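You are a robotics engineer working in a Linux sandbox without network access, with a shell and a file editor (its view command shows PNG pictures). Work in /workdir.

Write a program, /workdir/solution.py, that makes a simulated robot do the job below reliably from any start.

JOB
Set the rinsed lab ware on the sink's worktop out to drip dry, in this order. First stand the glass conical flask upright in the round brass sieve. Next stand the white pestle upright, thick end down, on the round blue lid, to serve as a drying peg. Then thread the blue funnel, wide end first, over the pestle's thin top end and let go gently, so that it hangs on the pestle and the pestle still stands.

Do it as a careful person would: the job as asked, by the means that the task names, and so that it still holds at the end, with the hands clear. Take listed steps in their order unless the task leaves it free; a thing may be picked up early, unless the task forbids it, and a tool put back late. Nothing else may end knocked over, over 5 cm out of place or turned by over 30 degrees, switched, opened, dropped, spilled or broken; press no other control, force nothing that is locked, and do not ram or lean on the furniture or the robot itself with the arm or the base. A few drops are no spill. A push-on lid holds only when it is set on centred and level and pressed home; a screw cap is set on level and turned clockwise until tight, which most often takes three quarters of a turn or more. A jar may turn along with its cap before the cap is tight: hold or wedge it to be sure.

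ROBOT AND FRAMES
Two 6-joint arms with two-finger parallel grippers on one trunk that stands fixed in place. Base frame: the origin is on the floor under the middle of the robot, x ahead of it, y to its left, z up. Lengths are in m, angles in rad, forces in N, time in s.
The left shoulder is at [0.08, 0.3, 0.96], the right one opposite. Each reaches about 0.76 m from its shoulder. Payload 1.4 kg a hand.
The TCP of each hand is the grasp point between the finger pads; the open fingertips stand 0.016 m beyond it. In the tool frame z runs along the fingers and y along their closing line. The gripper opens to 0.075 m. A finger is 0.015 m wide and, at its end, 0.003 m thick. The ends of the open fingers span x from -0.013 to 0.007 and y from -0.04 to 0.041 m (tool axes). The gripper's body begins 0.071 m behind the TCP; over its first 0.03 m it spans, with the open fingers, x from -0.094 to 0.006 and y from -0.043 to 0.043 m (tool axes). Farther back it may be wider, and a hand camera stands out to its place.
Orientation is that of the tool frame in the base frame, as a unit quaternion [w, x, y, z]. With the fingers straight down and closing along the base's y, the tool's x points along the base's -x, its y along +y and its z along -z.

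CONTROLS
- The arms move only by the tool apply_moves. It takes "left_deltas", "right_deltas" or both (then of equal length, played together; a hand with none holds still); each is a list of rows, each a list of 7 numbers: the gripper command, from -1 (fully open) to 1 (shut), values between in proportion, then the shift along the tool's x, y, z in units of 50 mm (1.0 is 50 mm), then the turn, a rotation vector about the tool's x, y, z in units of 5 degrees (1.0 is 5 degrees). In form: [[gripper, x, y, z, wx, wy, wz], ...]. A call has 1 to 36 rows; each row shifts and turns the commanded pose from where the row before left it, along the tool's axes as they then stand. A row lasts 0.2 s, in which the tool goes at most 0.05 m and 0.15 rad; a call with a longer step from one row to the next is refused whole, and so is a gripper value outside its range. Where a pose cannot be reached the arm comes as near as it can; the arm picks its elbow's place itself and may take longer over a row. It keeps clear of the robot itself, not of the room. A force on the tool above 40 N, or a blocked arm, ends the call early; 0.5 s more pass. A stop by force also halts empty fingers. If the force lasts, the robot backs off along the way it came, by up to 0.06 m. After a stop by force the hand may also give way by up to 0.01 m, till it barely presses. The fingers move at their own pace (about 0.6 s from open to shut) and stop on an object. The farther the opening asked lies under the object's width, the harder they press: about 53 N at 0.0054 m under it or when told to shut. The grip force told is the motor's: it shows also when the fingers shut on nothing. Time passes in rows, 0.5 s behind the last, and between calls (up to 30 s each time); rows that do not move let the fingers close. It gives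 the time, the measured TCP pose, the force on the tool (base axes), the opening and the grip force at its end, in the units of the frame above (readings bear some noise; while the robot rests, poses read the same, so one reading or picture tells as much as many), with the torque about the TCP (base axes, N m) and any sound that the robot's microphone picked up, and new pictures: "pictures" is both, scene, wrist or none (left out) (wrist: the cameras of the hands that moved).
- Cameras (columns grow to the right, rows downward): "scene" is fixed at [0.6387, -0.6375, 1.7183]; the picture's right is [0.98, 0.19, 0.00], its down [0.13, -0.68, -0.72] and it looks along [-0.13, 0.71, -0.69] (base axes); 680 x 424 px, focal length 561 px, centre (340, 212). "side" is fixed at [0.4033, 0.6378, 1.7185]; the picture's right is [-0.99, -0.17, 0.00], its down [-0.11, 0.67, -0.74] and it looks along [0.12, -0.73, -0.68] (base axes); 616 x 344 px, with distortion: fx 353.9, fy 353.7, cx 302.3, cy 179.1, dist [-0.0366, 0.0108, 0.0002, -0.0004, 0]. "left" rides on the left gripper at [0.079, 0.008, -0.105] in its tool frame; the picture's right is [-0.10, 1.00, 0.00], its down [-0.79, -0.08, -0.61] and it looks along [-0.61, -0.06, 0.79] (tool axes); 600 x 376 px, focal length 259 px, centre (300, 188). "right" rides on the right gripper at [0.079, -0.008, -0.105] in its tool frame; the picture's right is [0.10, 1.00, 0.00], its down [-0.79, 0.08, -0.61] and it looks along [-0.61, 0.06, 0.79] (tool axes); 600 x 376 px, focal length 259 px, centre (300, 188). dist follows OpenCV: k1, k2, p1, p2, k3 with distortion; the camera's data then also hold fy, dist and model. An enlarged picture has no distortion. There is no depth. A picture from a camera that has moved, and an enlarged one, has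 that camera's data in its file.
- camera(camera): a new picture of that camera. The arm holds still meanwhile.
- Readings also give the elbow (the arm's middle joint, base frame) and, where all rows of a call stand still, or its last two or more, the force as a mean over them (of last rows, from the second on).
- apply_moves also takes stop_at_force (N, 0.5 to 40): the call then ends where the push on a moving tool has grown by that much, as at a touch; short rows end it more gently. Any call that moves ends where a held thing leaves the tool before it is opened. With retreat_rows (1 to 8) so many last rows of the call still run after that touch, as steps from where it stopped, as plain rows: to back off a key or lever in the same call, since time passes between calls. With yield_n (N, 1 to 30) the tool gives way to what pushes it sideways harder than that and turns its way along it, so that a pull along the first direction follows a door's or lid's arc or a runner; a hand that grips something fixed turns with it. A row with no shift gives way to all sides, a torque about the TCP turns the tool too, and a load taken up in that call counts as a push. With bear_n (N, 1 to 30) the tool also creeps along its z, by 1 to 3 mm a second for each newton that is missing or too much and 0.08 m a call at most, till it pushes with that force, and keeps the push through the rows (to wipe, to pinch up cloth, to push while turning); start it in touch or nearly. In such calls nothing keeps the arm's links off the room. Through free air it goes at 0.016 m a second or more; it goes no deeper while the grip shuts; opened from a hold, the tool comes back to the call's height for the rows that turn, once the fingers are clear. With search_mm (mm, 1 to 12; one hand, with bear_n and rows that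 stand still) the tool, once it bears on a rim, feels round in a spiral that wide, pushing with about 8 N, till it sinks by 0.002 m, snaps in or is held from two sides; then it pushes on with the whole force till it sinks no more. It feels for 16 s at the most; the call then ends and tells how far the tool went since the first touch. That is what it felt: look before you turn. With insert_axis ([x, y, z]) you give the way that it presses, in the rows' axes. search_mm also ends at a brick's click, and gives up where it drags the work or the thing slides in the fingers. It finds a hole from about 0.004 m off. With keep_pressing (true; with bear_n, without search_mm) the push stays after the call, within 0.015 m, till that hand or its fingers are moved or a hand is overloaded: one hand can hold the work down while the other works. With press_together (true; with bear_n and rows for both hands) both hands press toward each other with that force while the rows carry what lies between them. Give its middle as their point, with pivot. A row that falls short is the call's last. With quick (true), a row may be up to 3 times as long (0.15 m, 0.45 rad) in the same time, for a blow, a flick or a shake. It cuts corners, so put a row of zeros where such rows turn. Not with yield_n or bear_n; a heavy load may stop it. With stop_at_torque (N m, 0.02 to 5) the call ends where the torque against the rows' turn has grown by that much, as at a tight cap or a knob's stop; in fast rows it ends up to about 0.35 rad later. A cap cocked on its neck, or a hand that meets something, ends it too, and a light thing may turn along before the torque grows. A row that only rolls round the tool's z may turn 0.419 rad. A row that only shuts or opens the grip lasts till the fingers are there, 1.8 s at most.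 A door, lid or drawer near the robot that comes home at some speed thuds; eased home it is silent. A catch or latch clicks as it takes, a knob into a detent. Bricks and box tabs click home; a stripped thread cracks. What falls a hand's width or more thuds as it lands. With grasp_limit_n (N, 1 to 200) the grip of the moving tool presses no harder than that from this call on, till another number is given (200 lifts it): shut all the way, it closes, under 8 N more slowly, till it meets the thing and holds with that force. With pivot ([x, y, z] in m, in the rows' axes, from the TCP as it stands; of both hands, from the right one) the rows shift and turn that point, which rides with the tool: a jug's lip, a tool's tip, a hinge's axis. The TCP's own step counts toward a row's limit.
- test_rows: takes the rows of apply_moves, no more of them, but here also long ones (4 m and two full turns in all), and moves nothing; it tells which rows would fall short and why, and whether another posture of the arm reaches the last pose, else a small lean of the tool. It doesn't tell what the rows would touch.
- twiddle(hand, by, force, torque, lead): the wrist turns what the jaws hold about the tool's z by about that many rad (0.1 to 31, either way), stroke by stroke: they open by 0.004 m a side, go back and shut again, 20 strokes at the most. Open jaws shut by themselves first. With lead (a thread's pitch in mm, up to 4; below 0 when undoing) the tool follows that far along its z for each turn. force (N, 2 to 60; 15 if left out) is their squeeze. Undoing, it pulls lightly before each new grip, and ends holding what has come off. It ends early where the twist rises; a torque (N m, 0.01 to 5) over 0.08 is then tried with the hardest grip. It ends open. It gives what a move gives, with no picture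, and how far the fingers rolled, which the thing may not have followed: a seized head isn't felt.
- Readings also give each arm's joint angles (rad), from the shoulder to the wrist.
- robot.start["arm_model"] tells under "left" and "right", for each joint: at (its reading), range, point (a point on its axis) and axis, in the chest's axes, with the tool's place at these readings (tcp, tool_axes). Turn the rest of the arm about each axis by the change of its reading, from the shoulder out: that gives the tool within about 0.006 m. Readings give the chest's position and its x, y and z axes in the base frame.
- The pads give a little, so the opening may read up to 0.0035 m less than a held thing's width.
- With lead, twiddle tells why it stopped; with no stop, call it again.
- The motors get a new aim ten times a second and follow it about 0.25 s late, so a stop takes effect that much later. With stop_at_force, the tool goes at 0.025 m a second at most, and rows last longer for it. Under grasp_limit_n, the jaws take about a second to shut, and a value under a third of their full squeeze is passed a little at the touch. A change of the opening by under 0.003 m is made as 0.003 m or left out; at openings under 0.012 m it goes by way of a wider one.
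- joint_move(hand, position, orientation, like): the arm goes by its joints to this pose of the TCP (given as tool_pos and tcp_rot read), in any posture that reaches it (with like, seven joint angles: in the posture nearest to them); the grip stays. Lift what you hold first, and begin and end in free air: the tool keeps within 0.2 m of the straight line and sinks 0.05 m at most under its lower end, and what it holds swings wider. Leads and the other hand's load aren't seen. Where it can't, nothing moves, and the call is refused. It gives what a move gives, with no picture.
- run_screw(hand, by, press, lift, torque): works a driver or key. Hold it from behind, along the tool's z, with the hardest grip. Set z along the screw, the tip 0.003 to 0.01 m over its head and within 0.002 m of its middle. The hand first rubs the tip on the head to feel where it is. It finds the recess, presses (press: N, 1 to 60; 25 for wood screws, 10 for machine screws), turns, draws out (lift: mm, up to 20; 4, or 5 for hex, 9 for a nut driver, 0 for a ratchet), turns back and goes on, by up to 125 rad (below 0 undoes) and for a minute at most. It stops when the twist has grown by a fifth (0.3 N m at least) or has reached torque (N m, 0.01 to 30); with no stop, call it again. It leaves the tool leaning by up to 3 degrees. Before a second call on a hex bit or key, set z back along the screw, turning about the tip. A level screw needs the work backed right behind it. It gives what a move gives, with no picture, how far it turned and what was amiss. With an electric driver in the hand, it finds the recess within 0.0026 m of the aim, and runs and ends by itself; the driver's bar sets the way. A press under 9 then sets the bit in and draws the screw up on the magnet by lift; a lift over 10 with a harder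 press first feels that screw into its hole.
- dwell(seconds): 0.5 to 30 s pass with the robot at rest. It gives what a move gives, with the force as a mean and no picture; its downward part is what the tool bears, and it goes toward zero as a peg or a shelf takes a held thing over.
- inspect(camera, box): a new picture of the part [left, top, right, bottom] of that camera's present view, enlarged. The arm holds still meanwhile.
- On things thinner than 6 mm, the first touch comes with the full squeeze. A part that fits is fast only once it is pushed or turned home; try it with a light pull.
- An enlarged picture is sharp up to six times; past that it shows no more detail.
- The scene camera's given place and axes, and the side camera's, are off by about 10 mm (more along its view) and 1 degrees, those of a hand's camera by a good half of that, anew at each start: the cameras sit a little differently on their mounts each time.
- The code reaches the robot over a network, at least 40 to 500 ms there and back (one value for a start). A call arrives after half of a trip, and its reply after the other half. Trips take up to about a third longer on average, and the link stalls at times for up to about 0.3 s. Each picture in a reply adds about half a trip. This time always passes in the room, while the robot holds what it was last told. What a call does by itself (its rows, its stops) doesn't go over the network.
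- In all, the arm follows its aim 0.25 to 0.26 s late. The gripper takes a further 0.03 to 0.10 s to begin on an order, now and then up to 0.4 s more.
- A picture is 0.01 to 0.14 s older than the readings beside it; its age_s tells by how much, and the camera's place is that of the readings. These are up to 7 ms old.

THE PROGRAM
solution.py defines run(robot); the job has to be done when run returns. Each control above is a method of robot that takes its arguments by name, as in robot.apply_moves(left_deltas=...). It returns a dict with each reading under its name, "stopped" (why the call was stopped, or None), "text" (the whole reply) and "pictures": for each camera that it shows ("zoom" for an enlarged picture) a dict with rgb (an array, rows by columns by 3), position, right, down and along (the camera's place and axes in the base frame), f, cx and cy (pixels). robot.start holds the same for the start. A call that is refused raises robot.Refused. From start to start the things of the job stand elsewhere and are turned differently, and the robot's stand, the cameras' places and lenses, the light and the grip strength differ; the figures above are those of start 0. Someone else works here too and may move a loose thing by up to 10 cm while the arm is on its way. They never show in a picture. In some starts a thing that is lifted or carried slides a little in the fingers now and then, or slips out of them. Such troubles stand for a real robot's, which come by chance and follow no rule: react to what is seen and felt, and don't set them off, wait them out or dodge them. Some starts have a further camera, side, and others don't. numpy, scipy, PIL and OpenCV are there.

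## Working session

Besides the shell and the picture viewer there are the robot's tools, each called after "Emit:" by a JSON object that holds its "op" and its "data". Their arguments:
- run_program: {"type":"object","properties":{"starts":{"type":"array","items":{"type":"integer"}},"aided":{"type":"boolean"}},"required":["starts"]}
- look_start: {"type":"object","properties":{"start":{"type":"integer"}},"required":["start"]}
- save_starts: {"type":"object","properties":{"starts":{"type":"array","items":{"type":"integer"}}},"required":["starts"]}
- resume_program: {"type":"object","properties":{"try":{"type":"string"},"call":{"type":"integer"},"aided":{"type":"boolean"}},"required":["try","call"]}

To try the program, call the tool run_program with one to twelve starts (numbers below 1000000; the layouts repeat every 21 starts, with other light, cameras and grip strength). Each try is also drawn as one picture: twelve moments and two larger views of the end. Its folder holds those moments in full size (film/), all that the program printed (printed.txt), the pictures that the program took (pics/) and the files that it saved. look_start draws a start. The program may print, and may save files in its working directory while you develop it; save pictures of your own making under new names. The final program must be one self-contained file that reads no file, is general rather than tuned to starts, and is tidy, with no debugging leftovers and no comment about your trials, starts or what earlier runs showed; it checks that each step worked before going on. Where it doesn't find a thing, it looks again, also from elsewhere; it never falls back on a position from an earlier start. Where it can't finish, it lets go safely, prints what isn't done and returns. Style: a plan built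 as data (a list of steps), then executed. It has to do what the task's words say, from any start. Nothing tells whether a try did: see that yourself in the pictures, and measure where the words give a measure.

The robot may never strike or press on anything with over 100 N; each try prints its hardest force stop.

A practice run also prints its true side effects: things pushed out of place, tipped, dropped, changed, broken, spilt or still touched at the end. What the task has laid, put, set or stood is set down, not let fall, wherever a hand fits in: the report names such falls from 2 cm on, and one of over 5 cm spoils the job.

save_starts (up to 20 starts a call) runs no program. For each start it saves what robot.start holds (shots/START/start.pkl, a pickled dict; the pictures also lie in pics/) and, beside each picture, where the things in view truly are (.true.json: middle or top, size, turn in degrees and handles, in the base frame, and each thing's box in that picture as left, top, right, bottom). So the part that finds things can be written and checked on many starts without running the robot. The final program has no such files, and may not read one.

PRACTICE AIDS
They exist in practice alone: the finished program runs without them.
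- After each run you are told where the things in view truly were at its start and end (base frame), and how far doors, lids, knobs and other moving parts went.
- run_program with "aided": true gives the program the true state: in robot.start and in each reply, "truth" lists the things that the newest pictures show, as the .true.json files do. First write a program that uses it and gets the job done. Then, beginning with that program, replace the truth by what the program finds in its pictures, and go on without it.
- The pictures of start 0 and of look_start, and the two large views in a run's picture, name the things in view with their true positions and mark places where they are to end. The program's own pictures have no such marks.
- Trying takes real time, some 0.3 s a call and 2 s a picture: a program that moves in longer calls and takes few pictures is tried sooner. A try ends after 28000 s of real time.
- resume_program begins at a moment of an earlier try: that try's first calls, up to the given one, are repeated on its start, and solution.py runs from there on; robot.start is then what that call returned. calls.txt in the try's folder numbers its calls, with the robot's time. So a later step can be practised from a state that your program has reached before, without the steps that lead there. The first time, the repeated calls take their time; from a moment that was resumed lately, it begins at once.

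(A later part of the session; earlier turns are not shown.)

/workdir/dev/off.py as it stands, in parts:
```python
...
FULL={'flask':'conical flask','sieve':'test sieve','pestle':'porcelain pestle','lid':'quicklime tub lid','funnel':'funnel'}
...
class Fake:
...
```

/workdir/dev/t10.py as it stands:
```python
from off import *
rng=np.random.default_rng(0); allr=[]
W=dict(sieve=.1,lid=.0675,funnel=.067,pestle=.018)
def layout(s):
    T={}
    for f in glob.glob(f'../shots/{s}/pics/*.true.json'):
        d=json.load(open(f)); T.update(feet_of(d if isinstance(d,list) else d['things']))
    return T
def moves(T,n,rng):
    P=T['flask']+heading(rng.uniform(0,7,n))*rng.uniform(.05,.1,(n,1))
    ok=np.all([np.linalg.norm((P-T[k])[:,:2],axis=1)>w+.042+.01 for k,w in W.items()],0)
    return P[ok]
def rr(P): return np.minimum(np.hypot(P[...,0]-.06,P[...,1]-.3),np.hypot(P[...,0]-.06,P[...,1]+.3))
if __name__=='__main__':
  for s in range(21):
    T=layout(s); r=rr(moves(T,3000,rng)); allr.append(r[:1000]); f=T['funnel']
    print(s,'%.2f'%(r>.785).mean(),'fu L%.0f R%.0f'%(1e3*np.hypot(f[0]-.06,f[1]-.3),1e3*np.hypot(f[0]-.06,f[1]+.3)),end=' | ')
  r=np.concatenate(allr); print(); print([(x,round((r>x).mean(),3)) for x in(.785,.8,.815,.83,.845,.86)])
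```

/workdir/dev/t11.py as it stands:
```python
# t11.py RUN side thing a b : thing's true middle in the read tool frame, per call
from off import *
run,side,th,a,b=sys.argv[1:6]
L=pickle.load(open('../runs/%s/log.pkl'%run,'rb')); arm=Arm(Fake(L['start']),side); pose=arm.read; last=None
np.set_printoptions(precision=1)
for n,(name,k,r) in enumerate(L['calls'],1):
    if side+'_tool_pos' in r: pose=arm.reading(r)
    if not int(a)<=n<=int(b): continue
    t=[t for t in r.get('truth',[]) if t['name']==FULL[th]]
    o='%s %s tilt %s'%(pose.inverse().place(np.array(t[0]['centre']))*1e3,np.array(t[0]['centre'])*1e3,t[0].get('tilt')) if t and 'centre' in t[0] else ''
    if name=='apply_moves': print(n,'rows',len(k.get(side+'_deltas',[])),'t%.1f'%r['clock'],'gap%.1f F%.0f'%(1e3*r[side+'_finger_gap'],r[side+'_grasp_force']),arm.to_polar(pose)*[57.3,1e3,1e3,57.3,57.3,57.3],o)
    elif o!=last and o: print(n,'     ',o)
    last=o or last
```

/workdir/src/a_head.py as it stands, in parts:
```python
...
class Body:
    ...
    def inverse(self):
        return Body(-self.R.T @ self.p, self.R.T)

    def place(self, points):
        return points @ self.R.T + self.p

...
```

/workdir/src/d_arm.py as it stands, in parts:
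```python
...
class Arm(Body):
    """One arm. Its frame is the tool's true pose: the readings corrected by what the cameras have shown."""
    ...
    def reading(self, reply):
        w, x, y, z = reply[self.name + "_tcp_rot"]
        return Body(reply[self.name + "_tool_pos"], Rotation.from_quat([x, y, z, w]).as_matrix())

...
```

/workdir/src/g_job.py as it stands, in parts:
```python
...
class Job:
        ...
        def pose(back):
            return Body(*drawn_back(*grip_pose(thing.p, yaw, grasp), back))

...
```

```bash
cd /workdir/dev; cat > t21.py <<'E'
from off import *
import glob
np.set_printoptions(precision=0,suppress=True)
nr=0
for d in sorted(glob.glob('../runs/0[12]*')):
    try: L=pickle.load(open(d+'/log.pkl','rb'))
    except Exception: continue
    nr+=1
    arms={s:Arm(Fake(L['start']),s) for s in('left','right')}; pose={}; gap={}; last={}; path={s:0 for s in arms}; shut={s:False for s in arms}; t0={}
    for n,(name,k,r) in enumerate(L['calls'],1):
        for s,a in arms.items():
            if s+'_tool_pos' in r:
                p=a.reading(r)
                if s in pose: path[s]+=np.linalg.norm(p.p-pose[s].p)
                pose[s]=p; gap[s]=r[s+'_finger_gap']
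                if s+'_deltas' in k:
                    now=k[s+'_deltas'][-1][0]>.99
                    if now and not shut[s]: path[s]=0; t0[s]=r['clock']
                    shut[s]=now
            if not shut[s]: last.pop(s,None); continue
            for t in r.get('truth',[]):
                if 'centre' in t and t['name'] in (FULL['flask'],FULL['pestle'],FULL['funnel']):
                    q=pose[s].inverse().place(np.array(t['centre']))*1e3
                    if s not in last and np.linalg.norm(q)<100: last[s]=(t['name'],q,t['centre'][2],gap[s])
                    if s in last and last[s][0]==t['name']:
                        dq=pose[s].R@(q-last[s][1])
                        if np.linalg.norm(dq)>6.5 or abs(gap[s]-last[s][3])>.0004 and np.linalg.norm(dq)>3: print(d.split('/')[-1],n,s[0],t['name'][-6:],'d',dq,'z %.0f'%(1e3*last[s][2]),'gap %.1f->%.1f'%(1e3*last[s][3],1e3*gap[s]),'tilt',t.get('tilt'),'path %.0f t%.0f'%(1e3*path[s],r.get('clock',0)-t0[s]), 'OUT' if gap[s]<.005 else '')
                        last[s]=(t['name'],q,t['centre'][2],gap[s])
                        if gap[s]<.005: last[s]=('',)
print(nr)
E
python t21.py
```

```text
010_start1 76 l  flask d [ -1.  -5. -26.] z 996 gap 36.8->0.0 tilt 0 path 55 t13 OUT
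010_start1 116 l  flask d [ 23. -15. -72.] z 995 gap 35.8->0.0 tilt 0 path 115 t11 OUT
010_start1 146 l  flask d [ -0.   1. -20.] z 983 gap 36.0->36.0 tilt 1 path 23 t2 
011_start17 70 r  flask d [-0.  1.  7.] z 1030 gap 35.0->34.4 tilt 2 path 178 t14 
011_start3 97 l  flask d [ -7.   3. -10.] z 983 gap 35.1->35.1 tilt 1 path 45 t2 
011_start3 103 l  flask d [ 18. -10.  75.] z 1009 gap 35.1->34.6 tilt 9 path 173 t10 
011_start3 105 l  flask d [  0.   1. -20.] z 1153 gap 34.6->34.6 tilt 6 path 173 t-70 
011_start3 106 l  flask d [ -8.   2. -50.] z 1133 gap 34.6->34.6 tilt 1 path 250 t12 
011_start31 61 l  flask d [-4. -0. -7.] z 983 gap 35.3->35.3 tilt 1 path 46 t2 
011_start31 62 l  flask d [ 1. -1. 16.] z 1022 gap 35.3->35.3 tilt 1 path 71 t4 
011_start31 63 l  flask d [-0.  0. -8.] z 1012 gap 35.3->35.3 tilt 1 path 71 t-57 
011_start31 64 l  flask d [-1. -0. -8.] z 1004 gap 35.3->35.3 tilt 2 path 71 t-57 
011_start31 66 l  flask d [ 5. -3.  5.] z 996 gap 35.3->35.3 tilt 2 path 169 t8 
011_start6 65 r  flask d [-0. -0. -7.] z 1068 gap 36.3->36.3 tilt 1 path 250 t-40 
011_start6 70 r  flask d [-0. -1. 16.] z 1043 gap 36.3->36.3 tilt 2 path 291 t15 
011_start9 60 r  flask d [ -3.  -3. -18.] z 1004 gap 36.2->36.2 tilt 3 path 68 t10 
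011_start9 62 r  flask d [ 4.  1. 12.] z 984 gap 36.2->36.2 tilt 1 path 68 t-52 
011_start9 63 r  flask d [ 2. -0.  9.] z 996 gap 36.2->36.2 tilt 0 path 142 t13 
013_start5 73 l  flask d [-1. -0.  7.] z 1081 gap 35.7->35.3 tilt 0 path 330 t16 
013_start50 66 l  flask d [ -1.   0. -21.] z 983 gap 34.6->35.3 tilt 0 path 29 t2 
015_start12 55 r funnel d [  3.   2. -19.] z 1003 gap 15.6->14.5 tilt 40 path 152 t10 
015_start12 161 r  flask d [ -1.   3. -11.] z 983 gap 36.8->38.2 tilt 1 path 38 t3 
015_start12 162 r  flask d [ -0.   0. -37.] z 1007 gap 38.2->0.0 tilt 0 path 50 t3 OUT
016_start61 197 l  flask d [-0.  3.  7.] z 983 gap 36.2->36.2 tilt 1 path 27 t2 
016_start61 198 l  flask d [ -3.   1. -13.] z 1017 gap 36.2->36.2 tilt 1 path 27 t-245 
016_start61 203 l  flask d [ 1. -1.  7.] z 998 gap 36.2->36.2 tilt 1 path 38 t-245 
016_start62 61 l  flask d [  38. -102. -131.] z 1003 gap 36.3->0.0 tilt 99 path 129 t7 OUT
016_start63 59 l  flask d [  1.  -1. -19.] z 983 gap 35.9->36.1 tilt 2 path 49 t2 
016_start66 60 l  flask d [-13.   2. -41.] z 983 gap 35.2->35.2 tilt 3 path 44 t3 
016_start66 61 l  flask d [ 8. -1. 32.] z 986 gap 35.2->35.2 tilt 4 path 76 t4 
016_start66 62 l  flask d [ 4. -1. 17.] z 985 gap 35.2->35.2 tilt 6 path 93 t6 
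016_start66 63 l  flask d [ -4.   0. -24.] z 986 gap 35.2->35.2 tilt 7 path 117 t8 
016_start66 64 l  flask d [ 2. -1. 12.] z 986 gap 35.2->35.2 tilt 8 path 129 t10 
016_start66 65 l  flask d [ 2. -2.  9.] z 987 gap 35.2->35.2 tilt 10 path 140 t12 
016_start66 66 l  flask d [-2.  0. -8.] z 988 gap 35.2->35.2 tilt 14 path 156 t14 
016_start66 69 l  flask d [14. -0. 64.] z 1023 gap 35.2->35.2 tilt 1 path 288 t21 
016_start66 70 l  flask d [  2.  -1. -13.] z 1157 gap 35.2->35.2 tilt 3 path 288 t-67 
016_start66 71 l  flask d [ -1.   0. -27.] z 1144 gap 35.2->35.2 tilt 6 path 288 t-67 
016_start66 72 l  flask d [ -1.  -1. -24.] z 1117 gap 35.2->35.2 tilt 1 path 372 t25 
016_start76 122 l pestle d [ -2.  -1. -24.] z 970 gap 17.3->16.0 tilt 1 path 28 t2 
016_start76 126 l pestle d [-13. -31. -34.] z 974 gap 16.0->0.0 tilt 0 path 105 t6 OUT
016_start76 155 l pestle d [  5.  -3. -29.] z 970 gap 17.6->16.7 tilt 1 path 29 t2 
024_start66 97 l funnel d [-0. -7. -1.] z 1002 gap 14.7->14.7 tilt 16 path 219 t10 
024_start66 106 l funnel d [ -1.  -2. -10.] z 1128 gap 14.7->14.7 tilt 42 path 466 t20 
024_start66 107 l funnel d [-2.  1. 16.] z 1125 gap 14.7->14.7 tilt 43 path 466 t-99 
024_start66 111 l funnel d [ -2.   0. -10.] z 1141 gap 14.7->14.7 tilt 43 path 485 t25 
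024_start66 134 l funnel d [4. 2. 5.] z 1153 gap 14.5->14.7 tilt 30 path 995 t66 
024_start66 143 l funnel d [-1.  3. -7.] z 1043 gap 14.5->14.5 tilt 0 path 1238 t77 
024_start66 144 l funnel d [ 1. -1. 13.] z 1008 gap 14.5->14.5 tilt 1 path 1238 t-99 
024_start66 148 l funnel d [  1.   1. -10.] z 1025 gap 14.5->14.5 tilt 0 path 1258 t81 
024_start66 209 l  flask d [ 7. -3. 28.] z 1005 gap 34.9->34.9 tilt 1 path 73 t8 
024_start66 211 l  flask d [ -1.  -0. -11.] z 1045 gap 34.9->34.9 tilt 1 path 73 t-242 
024_start66 212 l  flask d [  7.   3. -20.] z 1034 gap 34.9->34.9 tilt 1 path 184 t12 
024_start68 79 l  flask d [  1.  -2. -23.] z 1002 gap 36.0->36.9 tilt 1 path 52 t8 
024_start68 82 l  flask d [  5. -25. -65.] z 993 gap 36.9->0.0 tilt 0 path 130 t11 OUT
024_start68 133 l  flask d [-1.  0.  4.] z 1013 gap 34.8->34.1 tilt 3 path 337 t22 
024_start87 80 l  flask d [ 6. -2. 23.] z 1009 gap 35.7->35.7 tilt 4 path 72 t7 
024_start87 82 l  flask d [  0.   1. -18.] z 1061 gap 35.7->35.7 tilt 3 path 72 t-76 
024_start87 85 l  flask d [ 1. -3.  2.] z 1043 gap 35.7->35.3 tilt 3 path 181 t12 
024_start87 161 r pestle d [ -1.  -1. -18.] z 970 gap 18.2->17.9 tilt 1 path 35 t2 
025_start45 75 l  flask d [  43. -111. -112.] z 1005 gap 36.1->0.0 tilt 99 path 154 t16 OUT
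025_start52 71 l  flask d [ -44. -131. -155.] z 1007 gap 35.8->0.0 tilt 99 path 161 t9 OUT
64
```

```bash
cd /workdir; cat dev/res.py; sed -n 60,78p runs/025_start45/calls.txt | cut -c1-150; sed -n 60,73p runs/025_start52/calls.txt | cut -c1-150;  sed -n 50,63p runs/016_start62/calls.txt | cut -c1-150; cd dev; python t11.py 016_start62 left flask 48 62; cat ../runs/023_start62/printed.txt | cut -c1-200 | head -30
```

```text
# res.py RUN CALL: append the resume data to solution.py
from jk import *
aims={}
for n,a,q,gap in track(sys.argv[1]):
    if n<=int(sys.argv[2]): aims[a.name]=(a.aim.p.tolist(),a.aim.R.tolist())
open('/workdir/solution.py','a').write('\nRESUME=%r\n'%((sys.argv[1],aims),))
60 78.8 s apply_moves
61 80.3 s apply_moves
62 81.8 s apply_moves
63 82.2 s inspect
64 82.9 s inspect
65 85.3 s apply_moves
66 88.2 s apply_moves
67 89.7 s apply_moves
68 91.3 s apply_moves
69 92.8 s apply_moves
70 94.3 s apply_moves
71 94.8 s inspect
72 95.7 s inspect
73 96.4 s inspect
74 98.5 s apply_moves
75 101.7 s apply_moves
76 103.0 s apply_moves
77 104.5 s apply_moves
78 107.2 s apply_moves
60 54.9 s apply_moves
61 55.0 s inspect
62 55.3 s inspect
63 57.2 s apply_moves
64 59.7 s apply_moves
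65 59.8 s inspect
66 60.2 s inspect
67 60.6 s inspect
68 62.5 s apply_moves
69 62.7 s inspect
70 63.1 s inspect
71 66.1 s apply_moves
72 67.1 s apply_moves
73 68.3 s apply_moves
50 43.5 s inspect
51 43.8 s inspect
52 45.6 s apply_moves
53 46.8 s apply_moves
54 47.0 s inspect
55 47.2 s inspect
56 49.2 s apply_moves
57 51.7 s apply_moves
58 51.8 s inspect
59 52.1 s inspect
60 52.4 s inspect
61 56.1 s apply_moves
62 57.1 s apply_moves
63 58.3 s apply_moves
48 rows 6 t42.2 gap74.9 F0 [ -11.1  722.6 1027.4   -1.     6.5   -3.1] [41.  -0.9 42.4] [805. 150. 982.] tilt 0
49 rows 3 t43.4 gap74.9 F0 [ -11.1  725.7 1034.7   -1.     5.    -3. ] [49.6 -0.3 38.8] [805. 150. 982.] tilt 0
52 rows 5 t45.6 gap74.9 F0 [ -11.   753.8 1036.4   -1.2    0.    -2.8] [54.6 -2.   6.4] [805. 150. 982.] tilt 0
53 rows 3 t46.8 gap74.9 F0 [ -11.   755.5 1035.2   -1.2   -0.1   -2.8] [53.4 -2.1  4.5] [805. 150. 982.] tilt 0
56 rows 1 t49.2 gap36.3 F50 [ -11.1  756.4 1035.9   -1.2   -0.    -2.7] [53.  -1.   3.7] [805. 150. 983.] tilt 0
57 rows 9 t51.7 gap36.3 F50 [ -11.1  752.7 1058.    -1.2    0.5   -2.8] [56.1 -1.5  4. ] [ 801.  150. 1002.] tilt 1
58       [55.1 -1.8  3. ] [ 800.  150. 1003.] tilt 1
61 rows 9 t56.1 gap0.0 F38 [  -5.8  708.7 1126.2   -0.9   -0.7   -2.9] [191.7 -92.   50.7] [806. 122. 940.] tilt 99
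62 rows 1 t57.1 gap5.9 F0 [  -5.7  708.7 1126.2   -0.7   -0.7   -3. ] [192.  -91.7  50.4] [806. 122. 940.] tilt 99
[[-0.05, 0.08, -0.04], [-0.2, 0.14, -0.13], [-0.2, 0.13, -0.14], [-0.2, 0.13, -0.14], [-0.2, 0.13, -0.14], [-0.21, 0.13, -0.14], [-0.07, 0.23, -0.08], [-0.01, 0.27, -0.06], [-0.0, 0.1, -0.02]]
53.5 [0.7919, 0.1667, 1.0734] 11.9 0.536 0.0363 49.9 ([0.793, 0.161, 1.018], 1) 
54.5 [0.7812, 0.182, 1.0943] 12.4 0.668 0.0363 50.2 ([0.783, 0.176, 1.039], 1) 
55.5 [0.77, 0.1994, 1.1135] 1.2 0.759 0.0363 50.1 ([0.772, 0.193, 1.059], 1) 
56.5 [0.7666, 0.2261, 1.1166] 11.7 0.833 0.0281 0.1 ([0.771, 0.218, 1.027], 12) 
57.3 [0.766, 0.226, 1.1273] -3.0 0.836 0.0 34.6 ([0.801, 0.111, 0.94], 99) stopped in row 1 (left hand): the held thing left 
```

```bash
cd /workdir; cat > dev/rp.py <<'E'
# rp.py RUN first last LIMIT UNDER DOWN : write a solution.py that replays logged calls with another grip
import sys,pickle,re
run,a,b,limit,under,down=sys.argv[1],int(sys.argv[2]),int(sys.argv[3]),*map(float,sys.argv[4:7])
L=pickle.load(open('/workdir/runs/%s/log.pkl'%run,'rb'))
calls=[(n,k) for n,k,r in L['calls'][a-1:b] if n=='apply_moves']
w=L['calls'][a-1][2]['left_finger_gap']
open('/workdir/solution.py','w').write('''
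import numpy as np
from scipy.spatial.transform import Rotation
CALLS=%r
def run(robot):
    limit,under,down,w=%r
    g=1-2*(w-under/1000)/.075 if under else 1.0
    if down:
        q=robot.start['left_tcp_rot']; R=Rotation.from_quat([*q[1:],q[0]]).as_matrix()
        robot.apply_moves(left_deltas=[[-1,*(R.T@[0,0,-down/150]).tolist(),0,0,0]]*3)
    for i,(n,k) in enumerate(CALLS):
        rows=[[g if r[0]>.99 else r[0],*r[1:]] for r in k.get('left_deltas',[])]
        if not rows: continue
        r=robot.apply_moves(left_deltas=rows,**(dict(grasp_limit_n=limit) if limit else {}))
        print(len(rows),r['left_tool_pos'],r['left_finger_gap'],r['left_grasp_force'],(r['stopped'] or '')[:17])
        if r['stopped']: break
    robot.dwell(seconds=2)
'''%(calls,(limit,under,down,w)))
E
python dev/rp.py 025_start45 65 75 12 0 0
```

```text
(no output)
```

Emit:
{"op": "resume_program", "data": {"try": "025_start45", "call": 64}}

```text
start 45: the program ran to its end; ended at 102 s after 8 calls; force stops 0; side effects: conical flask tipped; conical flask was dropped, not set down; conical flask was let fall 11 cm into its place; picture: runs/026_start45/film.png
truly, at the start (base frame, m): conical flask middle [0.773, 0.102, 0.982], turned 68.0 degrees; test sieve middle [0.572, 0.192, 0.937], turned -95.0 degrees; porcelain pestle middle [0.731, -0.077, 0.97], turned -95.0 degrees; quicklime tub lid middle [0.593, -0.03, 0.916], turned -180.0 degrees; funnel middle [0.568, -0.208, 0.972], turned 44.0 degrees
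truly, at the end (base frame, m): conical flask middle [0.702, 0.176, 0.94], turned 17.0 degrees; test sieve middle [0.572, 0.192, 0.937], turned -95.0 degrees; porcelain pestle middle [0.731, -0.077, 0.97], turned -95.0 degrees; quicklime tub lid middle [0.593, -0.03, 0.916], turned -180.0 degrees; funnel middle [0.568, -0.208, 0.972], turned 44.0 degrees; lime remover bottle middle [0.972, -0.21, 1.045], turned -180.0 degrees; lime remover bottle trigger middle [1.009, -0.21, 1.135], turned to -0.0 degrees (shut 0.0, open 20.0)
truly, parts that move: lime remover bottle trigger turns from 0 (shut) to 20 (open) degrees: -0 at the start, -0 to -0 on the way, -0 at the end
1 [0.755, 0.0976, 1.0576] 0.0366 14.3 
9 [0.7543, 0.0963, 1.1027] 0.0366 14.3 
3 [0.7558, 0.0959, 1.0884] 0.0366 14.2 
3 [0.7572, 0.0954, 1.065] 0.0366 14.3 
3 [0.7562, 0.0952, 1.0711] 0.0366 14.0 
3 [0.7548, 0.0964, 1.0824] 0.0366 13.9 
5 [0.7284, 0.0887, 1.1289] 0.0202 0.1 stopped in row 5
```

```bash
cd /workdir; python dev/rp.py 025_start45 65 75 0 3 0
```

```text
(no output)
```

Emit:
{"op": "resume_program", "data": {"try": "025_start45", "call": 64}}

```text
start 45: the program ran to its end; ended at 98 s after 8 calls; force stops 0; side effects: conical flask is still touched; picture: runs/027_start45/film.png
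truly, at the start (base frame, m): conical flask middle [0.773, 0.102, 0.982], turned 68.0 degrees; test sieve middle [0.572, 0.192, 0.937], turned -95.0 degrees; porcelain pestle middle [0.731, -0.077, 0.97], turned -95.0 degrees; quicklime tub lid middle [0.593, -0.03, 0.916], turned -180.0 degrees; funnel middle [0.568, -0.208, 0.972], turned 44.0 degrees
truly, at the end (base frame, m): conical flask middle [0.753, 0.094, 1.039], turned 67.0 degrees; test sieve middle [0.572, 0.192, 0.937], turned -95.0 degrees; porcelain pestle middle [0.731, -0.077, 0.97], turned -95.0 degrees; quicklime tub lid middle [0.593, -0.03, 0.916], turned -180.0 degrees; funnel middle [0.568, -0.208, 0.972], turned 44.0 degrees; lime remover bottle middle [0.972, -0.21, 1.045], turned -180.0 degrees; lime remover bottle trigger middle [1.009, -0.21, 1.135], turned to -0.0 degrees (shut 0.0, open 20.0)
truly, parts that move: lime remover bottle trigger turns from 0 (shut) to 20 (open) degrees: -0 at the start, -0 to -0 on the way, -0 at the end
1 [0.7551, 0.0977, 1.0584] 0.0363 19.9 
9 [0.7531, 0.0972, 1.1067] 0.0363 19.2 
3 [0.7543, 0.0966, 1.095] 0.0363 20.2 
3 [0.7564, 0.0958, 1.071] 0.0363 19.5 
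3 [0.7557, 0.0958, 1.0748] 0.0363 19.8 
3 [0.7551, 0.095, 1.0829] 0.0363 19.7 
5 [0.7308, 0.0878, 1.1176] 0.0363 19.4
```

```bash
cd /workdir; python dev/rp.py 025_start45 65 75 0 0 14
```

```text
(no output)
```

Emit:
{"op": "resume_program", "data": {"try": "025_start45", "call": 64}}

```text
start 45: the program ran to its end; ended at 100 s after 9 calls; force stops 0; side effects: conical flask is still touched; picture: runs/028_start45/film.png
truly, at the start (base frame, m): conical flask middle [0.773, 0.102, 0.982], turned 68.0 degrees; test sieve middle [0.572, 0.192, 0.937], turned -95.0 degrees; porcelain pestle middle [0.731, -0.077, 0.97], turned -95.0 degrees; quicklime tub lid middle [0.593, -0.03, 0.916], turned -180.0 degrees; funnel middle [0.568, -0.208, 0.972], turned 44.0 degrees
truly, at the end (base frame, m): conical flask middle [0.752, 0.094, 1.033], turned 67.0 degrees; test sieve middle [0.572, 0.192, 0.937], turned -95.0 degrees; porcelain pestle middle [0.731, -0.077, 0.97], turned -95.0 degrees; quicklime tub lid middle [0.593, -0.03, 0.916], turned -180.0 degrees; funnel middle [0.568, -0.208, 0.972], turned 44.0 degrees; lime remover bottle middle [0.972, -0.21, 1.045], turned -180.0 degrees; lime remover bottle trigger middle [1.009, -0.21, 1.135], turned to -0.0 degrees (shut 0.0, open 20.0)
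truly, parts that move: lime remover bottle trigger turns from 0 (shut) to 20 (open) degrees: -0 at the start, -0 to -0 on the way, -0 at the end
1 [0.7546, 0.097, 1.0477] 0.0352 49.2 
9 [0.7527, 0.0962, 1.0901] 0.0352 49.7 
3 [0.7537, 0.0968, 1.084] 0.0352 50.1 
3 [0.7551, 0.0964, 1.0684] 0.0352 49.9 
3 [0.7546, 0.0961, 1.063] 0.0352 49.8 
3 [0.7539, 0.096, 1.0708] 0.0352 49.6 
5 [0.7311, 0.0878, 1.1044] 0.0352 49.8
```

```bash
cd /workdir; sed -i 's/^w=L/calls.append(("apply_moves",dict(left_deltas=[[r[0]]+[x*.5 for x in r[1:]] for r in calls[-1][1]["left_deltas"]])))\nw=L/' dev/rp.py; python dev/rp.py 025_start45 65 75 0 3 0
```

```text
(no output)
```

Emit:
{"op": "resume_program", "data": {"try": "025_start45", "call": 64}}

```text
start 45: the program ran to its end; ended at 100 s after 9 calls; force stops 0; side effects: conical flask is still touched; picture: runs/029_start45/film.png
truly, at the start (base frame, m): conical flask middle [0.773, 0.102, 0.982], turned 68.0 degrees; test sieve middle [0.572, 0.192, 0.937], turned -95.0 degrees; porcelain pestle middle [0.731, -0.077, 0.97], turned -95.0 degrees; quicklime tub lid middle [0.593, -0.03, 0.916], turned -180.0 degrees; funnel middle [0.568, -0.208, 0.972], turned 44.0 degrees
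truly, at the end (base frame, m): conical flask middle [0.741, 0.089, 1.047], turned 67.0 degrees; test sieve middle [0.572, 0.192, 0.937], turned -95.0 degrees; porcelain pestle middle [0.731, -0.077, 0.97], turned -95.0 degrees; quicklime tub lid middle [0.593, -0.03, 0.916], turned -180.0 degrees; funnel middle [0.568, -0.208, 0.972], turned 44.0 degrees; lime remover bottle middle [0.972, -0.21, 1.045], turned -180.0 degrees; lime remover bottle trigger middle [1.009, -0.21, 1.135], turned to -0.0 degrees (shut 0.0, open 20.0)
truly, parts that move: lime remover bottle trigger turns from 0 (shut) to 20 (open) degrees: -0 at the start, -0 to -0 on the way, -0 at the end
1 [0.7552, 0.0981, 1.0587] 0.0363 20.0 
9 [0.7529, 0.0969, 1.1078] 0.0363 19.2 
3 [0.7541, 0.0966, 1.0999] 0.0363 20.2 
3 [0.756, 0.0955, 1.0742] 0.0363 19.5 
3 [0.756, 0.0955, 1.0753] 0.0363 19.8 
3 [0.7544, 0.0968, 1.0829] 0.0363 19.9 
5 [0.7305, 0.0879, 1.1206] 0.0363 19.4 
5 [0.7194, 0.0826, 1.1238] 0.0363 19.9
```

```bash
cd /workdir; python dev/rp.py 025_start52 63 71 0 3 0
```

```text
(no output)
```

Emit:
{"op": "resume_program", "data": {"try": "025_start52", "call": 62}}

```text
start 52: the program ran to its end; ended at 66 s after 5 calls; force stops 0; side effects: conical flask tipped; conical flask was dropped, not set down; conical flask was let fall 10 cm into its place; picture: runs/030_start52/film.png
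truly, at the start (base frame, m): conical flask middle [0.831, 0.216, 0.982], turned 99.0 degrees; test sieve middle [0.721, 0.396, 0.937], turned 135.0 degrees; porcelain pestle middle [0.747, 0.096, 0.97], turned 139.0 degrees; quicklime tub lid middle [0.561, 0.25, 0.916], turned -128.0 degrees; funnel middle [0.512, 0.034, 0.972], turned 123.0 degrees; lime remover bottle middle [0.736, -0.128, 1.045], turned 135.0 degrees; cupboard door middle [0.493, 0.3, 0.515], turned to 0.0 degrees (shut 0.0, open 94.0)
truly, at the end (base frame, m): conical flask middle [0.67, 0.242, 0.94], turned 33.0 degrees; test sieve middle [0.721, 0.396, 0.937], turned 135.0 degrees; porcelain pestle middle [0.747, 0.096, 0.97], turned 139.0 degrees; quicklime tub lid middle [0.556, 0.246, 0.916], turned -129.0 degrees; funnel middle [0.554, 0.076, 0.972], turned 122.0 degrees; lime remover bottle middle [0.736, -0.128, 1.045], turned 135.0 degrees; lime remover bottle trigger middle [0.762, -0.154, 1.135], turned to -0.0 degrees (shut 0.0, open 20.0)
truly, parts that move: cupboard door turns from 0 (shut) to 94 (open) degrees: 0 at the start, 0 to 0 on the way, 0 at the end; lime remover bottle trigger turns from 0 (shut) to 20 (open) degrees: -0 at the start, -0 to -0 on the way, -0 at the end; tap lever turns from 0 (shut) to 40 (open) degrees: -0 at the start, -0 to -0 on the way, -0 at the end; tap spout turns from 0 (shut) to 60 (open) degrees: 0 at the start, 0 to 0 on the way, 0 at the end
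1 [0.8214, 0.2157, 1.0526] 0.036 35.0 
9 [0.8156, 0.2157, 1.0723] 0.036 35.8 
3 [0.8033, 0.2193, 1.0802] 0.0358 33.9 
10 [0.7166, 0.2519, 1.165] 0.0328 0.0 stopped in row 9
```

```bash
cd /workdir; for r in 024_start68 016_start76 013_start50 016_start63 024_start87 010_start1 016_start62; do echo == $r; grep -E "PLACE|again|held thing" runs/$r/out.txt | grep -v TROUBLE | sed -E 's/ +/ /g' | cut -c1-90; done; echo; grep -h "PLACE flask" runs/02[45]*/out.txt | sed -E 's/ +/ /g' | cut -d' ' -f4- | tr '\n' '|'; echo;  grep -h "again flask" runs/02[45]*/out.txt | sed -E 's/ +/ /g' | cut -d' ' -f5- | tr '\n' '|'
```

```text
== 024_start68
 58 again flask left r0.760 pitch4 [122. 8.7] yaw0
 77 PLACE flask sieve gap36.0 [ 4.1 123.1 8.7] cost1
 82 STOP stopped in row 6 (left hand): the held thing left the tool; the commanded pose is
101 again flask left r0.704 pitch14 [122. -2.] yaw10
120 PLACE flask sieve gap34.8 [ 14.2 123.8 -4. ] cost0
176 again pestle right r0.763 pitch0 [108. 6.] yaw0
199 PLACE pestle lid gap17.2 [ 0.6 108.3 4.1] cost4
253 again funnel left r0.681 pitch20 [88. -2.] yaw0
266 PLACE funnel pestle gap16.6 [20.2 90.1 -3.1] cost0
== 016_start76
 45 again flask left r0.727 pitch8 [122. -2.] yaw0
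 61 PLACE flask sieve gap35.8 [ 8.1 121.3 -2.8] cost1
112 again pestle left r0.593 pitch26 [98. -2.] yaw0
125 PLACE pestle lid gap16.0 [ 28.4 111.4 -15.6] cost0
126 STOP stopped in row 7 (left hand): the held thing left the tool; the commanded pose is
145 again pestle left r0.585 pitch26 [98. -2.] yaw0
167 PLACE pestle lid gap16.7 [ 35.6 108.4 -23.6] cost0
217 again funnel left r0.389 pitch20 [100. -2.] yaw0
236 PLACE funnel pestle gap16.0 [ 19.6 102.7 -4.3] cost0
== 013_start50
 56 again flask left r0.610 pitch26 [122. -2.] yaw0
 69 PLACE flask sieve gap35.3 [ 25.7 138.4 -3.7]
122 again pestle right r0.627 pitch26 [98. -2.] yaw20
136 PLACE pestle lid gap17.3 [26.1 96.4 -1.3]
194 again funnel right r0.483 pitch20 [100. -2.] yaw0
209 PLACE funnel pestle gap15.5 [ 19.9 101.1 -3.1]
== 016_start63
 48 again flask left r0.724 pitch4 [122. -2.] yaw20
 64 PLACE flask sieve gap36.1 [ 3.4 135.4 -1.7] cost2
113 again pestle right r0.665 pitch20 [98. -2.] yaw0
127 PLACE pestle lid gap17.2 [18.8 96.4 0.4] cost0
176 again funnel right r0.633 pitch20 [100. -2.] yaw0
188 PLACE funnel pestle gap15.6 [ 19.8 101.5 -2.8] cost0
== 024_start87
 45 again flask left r0.744 pitch-4 [122. 8.7] yaw32
 78 PLACE flask sieve gap35.7 [ -4.3 126.1 6.2] cost4
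142 again pestle right r0.713 pitch20 [80. 2.] yaw0
166 PLACE pestle lid gap17.9 [19.5 95.8 0.5] cost0
217 again funnel right r0.514 pitch20 [88. -2.] yaw0
230 PLACE funnel pestle gap16.7 [20.3 85.7 -2.1] cost0
== 010_start1
 74 PLACE flask sieve gap36.8 [ -1.7 134.6 6.9]
 76 STOP stopped in row 5 (left hand): the held thing left the tool; the commanded pose is
112 PLACE flask sieve gap35.8 [ 8.2 124. -1.8]
116 STOP stopped in row 6 (left hand): the held thing left the tool; the commanded pose is
151 PLACE flask sieve gap36.0 [ 15.7 135.5 -6.9]
233 PLACE pestle lid gap17.6 [20.4 92.4 -1.3]
298 PLACE funnel pestle gap15.7 [ 20.2 100.6 -3.8]
== 016_start62
 45 again flask left r0.768 pitch0 [122. 8.7] yaw0
 60 PLACE flask sieve gap36.3 [ -1.5 123.7 6.7] cost2
 61 STOP stopped in row 9 (left hand): the held thing left the tool; the commanded pose is

sieve gap34.9 [ -3.6 122.9 7.8] cost3|flask None gap35.9 [ 13.9 130.3 -3.1] cost37|sieve gap36.6 [ -0.6 135.4 0.3] cost4|flask sieve gap36.0 [ 4.1 123.1 8.7] cost1|sieve gap34.8 [ 14.2 123.8 -4. ] cost0|flask None gap36.4 [ -4.7 136.6 4.5] cost30|sieve gap35.6 [ 8.2 122.5 -1.7] cost1|flask sieve gap35.4 [ -7.7 128.5 8.5] cost4|flask sieve gap36.0 [-11.9 133.5 15.9] cost5|flask None gap34.8 [ 0.3 120.6 14.7] cost35|sieve gap36.3 [ 3.2 123.5 -0.4] cost2|flask sieve gap36.2 [ 8. 123.9 -2.8] cost1|sieve gap35.8 [ 4.6 120.4 5. ] cost1|flask sieve gap36.3 [ -0.3 128.1 7.2] cost2|flask sieve gap35.7 [ -4.3 126.1 6.2] cost4|flask sieve gap35.9 [ 7.4 121.4 -4.7] cost1|flask sieve gap36.3 [ 0.1 133.6 12.1] cost1|flask sieve gap36.1 [ -3.9 129.4 4.8] cost4|flask sieve gap35.3 [ -8.6 127.5 8.2] cost5|flask sieve gap36.3 [ -4.2 131.4 -1.3] cost12|None gap36.9 [ -4.2 135.2 3.9] cost30|sieve gap35.7 [ 7.7 122.9 -2.9] cost1|flask sieve gap35.8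 [ -9.5 136. 9.8] cost4|None gap35.7 [ 4.7 130.5 2. ] cost32|sieve gap36.2 [ 2.7 134.3 3.3] cost1|flask sieve gap35.0 [ 13.6 119.8 -3.1] cost1|flask sieve gap36.1 [ -8.6 133.9 -1.9] cost10|flask sieve gap36.5 [ -4.7 134.6 -0.5] cost7|flask sieve gap35.3 [ 19.4 119.8 -2.2] cost0|flask sieve gap35.4 [ 14.1 131.2 -2. ] cost0|
r0.749 pitch-4 [122. 8.7] yaw-32|right r0.699 pitch14 [132. -2.] yaw0|r0.754 pitch0 [132. 3.3] yaw0|left r0.760 pitch4 [122. 8.7] yaw0|r0.704 pitch14 [122. -2.] yaw10|right r0.751 pitch-4 [132. 3.3] yaw0|r0.707 pitch8 [122. -2.] yaw-10|left r0.773 pitch-8 [132. 8.7] yaw0|left r0.784 pitch-12 [132. 14.] yaw0|right r0.780 pitch0 [122. 14.] yaw10|r0.731 pitch4 [122. -2.] yaw-10|left r0.725 pitch8 [122. -2.] yaw0|r0.723 pitch4 [122. 3.3] yaw20|left r0.758 pitch0 [132. 8.7] yaw0|left r0.744 pitch-4 [122. 8.7] yaw32|left r0.736 pitch8 [122. -2.] yaw0|right r0.761 pitch0 [132. 14.] yaw-20|left r0.745 pitch-4 [122. 8.7] yaw32|left r0.777 pitch-8 [132. 8.7] yaw10|right r0.681 pitch-4 [132. -2.] yaw0|r0.759 pitch-4 [132. 3.3] yaw0|r0.722 pitch8 [122. -2.] yaw-10|left r0.767 pitch-8 [132. 8.7] yaw0|right r0.775 pitch0 [122. 14.] yaw10|r0.738 pitch4 [132. 3.3] yaw-10|r0.742 pitch4 [132. 3.3] yaw0|left r0.696 pitch14 [122. -2.] yaw10|right r0.728 pitch-8 [132. -2.] yaw20|right r0.722 pitch-4 [132. -2.] yaw0|left r0.564 pitch20 [122. -2.] yaw0|left r0.687 pitch14 [132. -2.] yaw0|
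```

```bash
cd /workdir/dev; cat h2.py; cat off.py; cat > t22.py <<'E'
# heights of the carried thing (true) at the end of each move
from off import *
import glob
th=sys.argv[1]; z0={'flask':982,'pestle':970,'funnel':972}[th]
for pat in sys.argv[2:]:
  for d in sorted(glob.glob('../runs/'+pat)):
    L=pickle.load(open(d+'/log.pkl','rb')); o=[]; shut=False
    for n,(name,k,r) in enumerate(L['calls'],1):
        if name!='apply_moves': continue
        for s in('left','right'):
            if s+'_deltas' in k and k[s+'_deltas'][-1][0]>.99:
                for t in r.get('truth',[]):
                    if t['name']==FULL[th] and 'centre' in t and np.linalg.norm(np.array(t['centre'])-r[s+'_tool_pos'])<.1: o.append('%d'%(1e3*t['centre'][2]-z0)+('*' if len(k[s+'_deltas'])>4 else ''))
    print(d.split('/')[-1],' '.join(o))
E
python t22.py flask '024*' '025*'; python t22.py pestle '025*'
```

```text
from t10 import *
def rollout(J):
    o=[]
    for _ in range(8):
        step=next((s for s in PLAN if not J.is_done(s)),None)
        if not step: return o
        th,ta,aim=J.things[step.thing],J.things[step.target],J.aim(step)
        try: a,g,y=J.choose(th,aim,J.arms)
        except Trouble as e:
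            J.sight.known.append(th)
            if step is PLAN[1] and not J.is_done(PLAN[0]): continue
            return o+['FAIL '+th.name]
        c=aim(a,g[None])[0]; d=J.ways_aside(a,th,aim,g[None])[0] if c>DETOUR+10 else None
        x='%s%s%.0f p%.0f d%.0f c%.0f'%(th.name[:2],a.name[0].upper(),1e3*a.distance(th.p),np.degrees(g[0]),g[2]*1e3,min(c,999))
        if d and d.cost<c: th.p=d.foot; x+=' RELAY'
        elif isinstance(step,Fetch):
            S=(a,th,held_pose(g),ta,[t for t in J.obstacles(th) if t is not ta]); ch=best_stroke(*S); _,p,R=strokes(*S,ch); w=[Body(q,R[0,0]) for q in p[0]]
            x+=' HOOK r%.0f %s'%(1e3*a.distance(ta.p),(np.clip(ch[0],*STROKE_LIMITS)*[1,57,57,57,1e3,57,1e3]).astype(int)); ta.p=ta.p+w[-1].p-w[0].p; x+=' ->%.0f'%(1e3*J.distance(ta))
        else: th.p=J.ways_on(a,th,ta,g[None])[0].foot
        if c>12 or step is PLAN[1] or 'HOOK' in x: o.append(x)
    return o+['LOOP']
def job(s,T):
    J=Job(Fake(pickle.load(open(f'../shots/{s}/start.pkl','rb'))))
    for k,t in J.things.items(): t.p=T[k].copy(); J.homes[t]=t.p.copy(); J.sight.known.append(t)
    return J
if __name__=='__main__':
  rng=np.random.default_rng(1)
  for s in eval(sys.argv[1]):
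    T=layout(s); P=moves(T,400,rng); P=P[rr(P)>.785][:int(sys.argv[2])]
    for i,p in enumerate(P):
        J=job(s,T); J.things['flask'].p=p; t0=time.time()
        if s==19 and i==0: J.things['flask'].p=T['flask']; J.reach[J.things['flask']]=.765
        print(s,' | '.join(rollout(J)),'%.0fs'%(time.time()-t0),flush=True)
import sys,pickle,time,json,glob
src=''.join(open('/workdir/src/'+f).read() for f in ['a_head.py','b_things.py','c_view.py','d_arm.py','e_plan.py']+['f_sight.py','g_job.py'])
exec(compile(src,'src','exec'))
from mont import mont
np.set_printoptions(precision=3,suppress=True,linewidth=200)
FULL={'flask':'conical flask','sieve':'test sieve','pestle':'porcelain pestle','lid':'quicklime tub lid','funnel':'funnel'}
def feet_of(tr):
    out={}
    if isinstance(tr,dict): tr=list(tr.values())
    for k,n in FULL.items():
        for t in tr:
            if t['name']==n and 'foot_top_z' in t:
                p=np.array(t['centre']); p[2]=t['foot_top_z'][0]
                if k=='funnel': p-=0.01*heading(np.radians(t['yaw']))
                out[k]=p
    return out
class Fake:
    def __init__(s,start): s.start=start
def draw(v,things,col=(255,0,0),im=None):
    if im is None:
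        im=v.image.astype(np.uint8).copy()
        m=cv2.resize((np.isfinite(v.clear)).astype(np.uint8),None,fx=4,fy=4,interpolation=cv2.INTER_NEAREST)[:im.shape[0],:im.shape[1]]>0
        im[m,1]=np.minimum(im[m,1].astype(int)+40,255)
    for th in things:
        uv,n,ok=v.project(*th.outline(v.camera.eye.p))
        for u in uv[ok]: cv2.circle(im,tuple(np.round(u*16).astype(int)),12,col,-1,cv2.LINE_AA,4)
    return im

HALF={'flask':.0725,'sieve':.025,'pestle':.06,'lid':.006,'funnel':.0625}
def mids_of(tr):
    out={}
    if isinstance(tr,dict): tr=list(tr.values())
    for k,n in FULL.items():
        for t in tr:
            if t['name']==n and 'centre' in t:
                p=np.array(t['centre'])
                if k=='funnel': p-=0.01*heading(np.radians(t['yaw']))
                out[k]=p
    return out
def undist(p):
    if 'dist' not in p: return p
    K=np.array([[p['f'],0,p['cx']-.5],[0,p['fy'],p['cy']-.5],[0,0,1]]); N=K.copy(); N[1,1]=p['f']
    return dict(p,rgb=cv2.undistort(p['rgb'],K,np.array(p['dist']),None,N))
024_start66 1 40* 22 59 86* 79* 72* 69* 30* 20 16 13 16 18 20 20 24 17 13
024_start67 1 43* 34 28 75* 55* 51* 24* 22 22 28 4* 2 2 2 9 7 1 1 1 1 4 1 18* 22 92* 88* 81* 26* 17 15 14 14 14 13 11
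024_start68 1 20* 11 1 40* 38 28 86* 80* 74* 30* 24 22 24 22 20 16 13 13 13 13
024_start72 1 24* 28* 28* 30* 26 20* 12 4 4 3 1 1 1 1 1 28* 43* 81* 105* 84* 56* 55 63 26* 28 22 18 13 11 11 11 11
024_start73 1 18* 78* 87* 69* 67 38* 28 17 20 15 13 12 12
024_start74 1 18* 72* 89* 80* 70* 67 26* 20 11
024_start75 1 16* 34* 26* 26* 11* 12 10 8 7 1 1 1 32* 24 83* 92* 87* 70* 11* 11 11 13 22 18 12 11 11 12 12
024_start76 1 34* 34 24 50* 85* 79* 81* 68 67 24* 20 17 17 15 11 11 11
024_start82 0* 0 0* 0* 0 0 0 0* 1 20* 28 87* 88* 75* 30* 18 18 18 20 13 13
024_start83 1 14* 28 86* 83* 69* 30* 30 22 18 14 12 12 12 12
024_start87 1 26* 82* 97* 84* 73* 69 70 26* 18 13 13 12
024_start97 1 48* 40 24 52* 77* 78* 86* 46* 55 64 28* 28 15 16 12 12 12 12 12
025_start42 1 18* 38* 76* 79* 70* 66 40* 32 17 20 20 11 11
025_start45 1 44* 40 5 10 22
025_start47 1 20* 48* 81* 87* 78* 30* 20 18 18 12 12 13 13 13
025_start48 1 20* 22 76* 93* 85* 70* 22* 18 13 12
025_start51 0* 0* 0 0 0 0 0* 0* 0* 0* 1 18* 22* 26* 28* 26 22* 11 4 4 4 1 1 1 1 1 38* 36 28 77* 101* 102* 72* 15* 16 18 13 11 11 11 11
025_start52 1 15* 24
025_start54 1 47* 42 22 17 24* 30* 10* 10 11 15 11 6 1 1 1 46* 38 9 10 18 89* 99* 89* 69* 63 63 64 11* 11 14 15 17 18 15 15 15
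025_start58 1 43* 36 30 82* 81* 72* 30* 18 16 17 18 11
025_start59 1 24* 46* 77* 100* 91* 71* 66 12* 12 12 12 20 20 18 17 16 14 14
025_start69 1 18* 97* 99* 92* 69* 22* 17 17 18 12 12 12
025_start70 1 22* 36 90* 82* 71* 70 65 24* 18 11 11 11 11 11
025_start79 1 40* 38 28 75* 77* 67* 30* 17 18 15 11 11 11 11
025_start42 0 22* 44* 67* 61* 42* 29 30 15* 11 4 4* 4 4 4 4 4 4 4
025_start45 
025_start47 0 18* 69* 69* 55* 38* 32 29 15* 9 4 4 4 4 4 4* 4* 4 4 4 4 4 4 4 4
025_start48 0 23* 34* 69* 52* 38* 20* 8 8 9 8 6 4 4 4* 4 4 4 4 4 4
025_start51 0 21* 56* 58* 50* 27* 28 29 32 16* 13 4 4 4 4 4 4* 4* 4 4 4 4 4 4 4 4
025_start52 
025_start54 0 22* 54* 52* 44* 32 28 27 27 15 15 16 11 4 4* 4 4 4 4 4 4 4 4 4 4 4
025_start58 0 24* 55* 44* 32* 34 32 30 18* 9 9 8 8 4 4* 4 4 4 4 4 4* 4 4 4 4 4 4 4 4 4 4 4 4 4 4 4 4 4 4 4 4 4 4 4 4 4
025_start59 0 23* 52* 50* 40* 32 32 12* 11 4 4 4 4 4 4* 4 4 4* 4 4 4 4 4 4 4 4
025_start69 0 23* 32 65* 52* 38* 34 30 16* 8 6 13 10 4 4 4 4 4 4 4 4 4 4
025_start70 0 22* 46* 52* 34* 25 29 15* 10 4 4 4 4 4 4* 4 4 4 4 4 4
025_start79 0 23* 50* 44* 32* 34 29 16* 10 4 4* 4 4 4 4* 4 4 4 4 4 4 4 4
```

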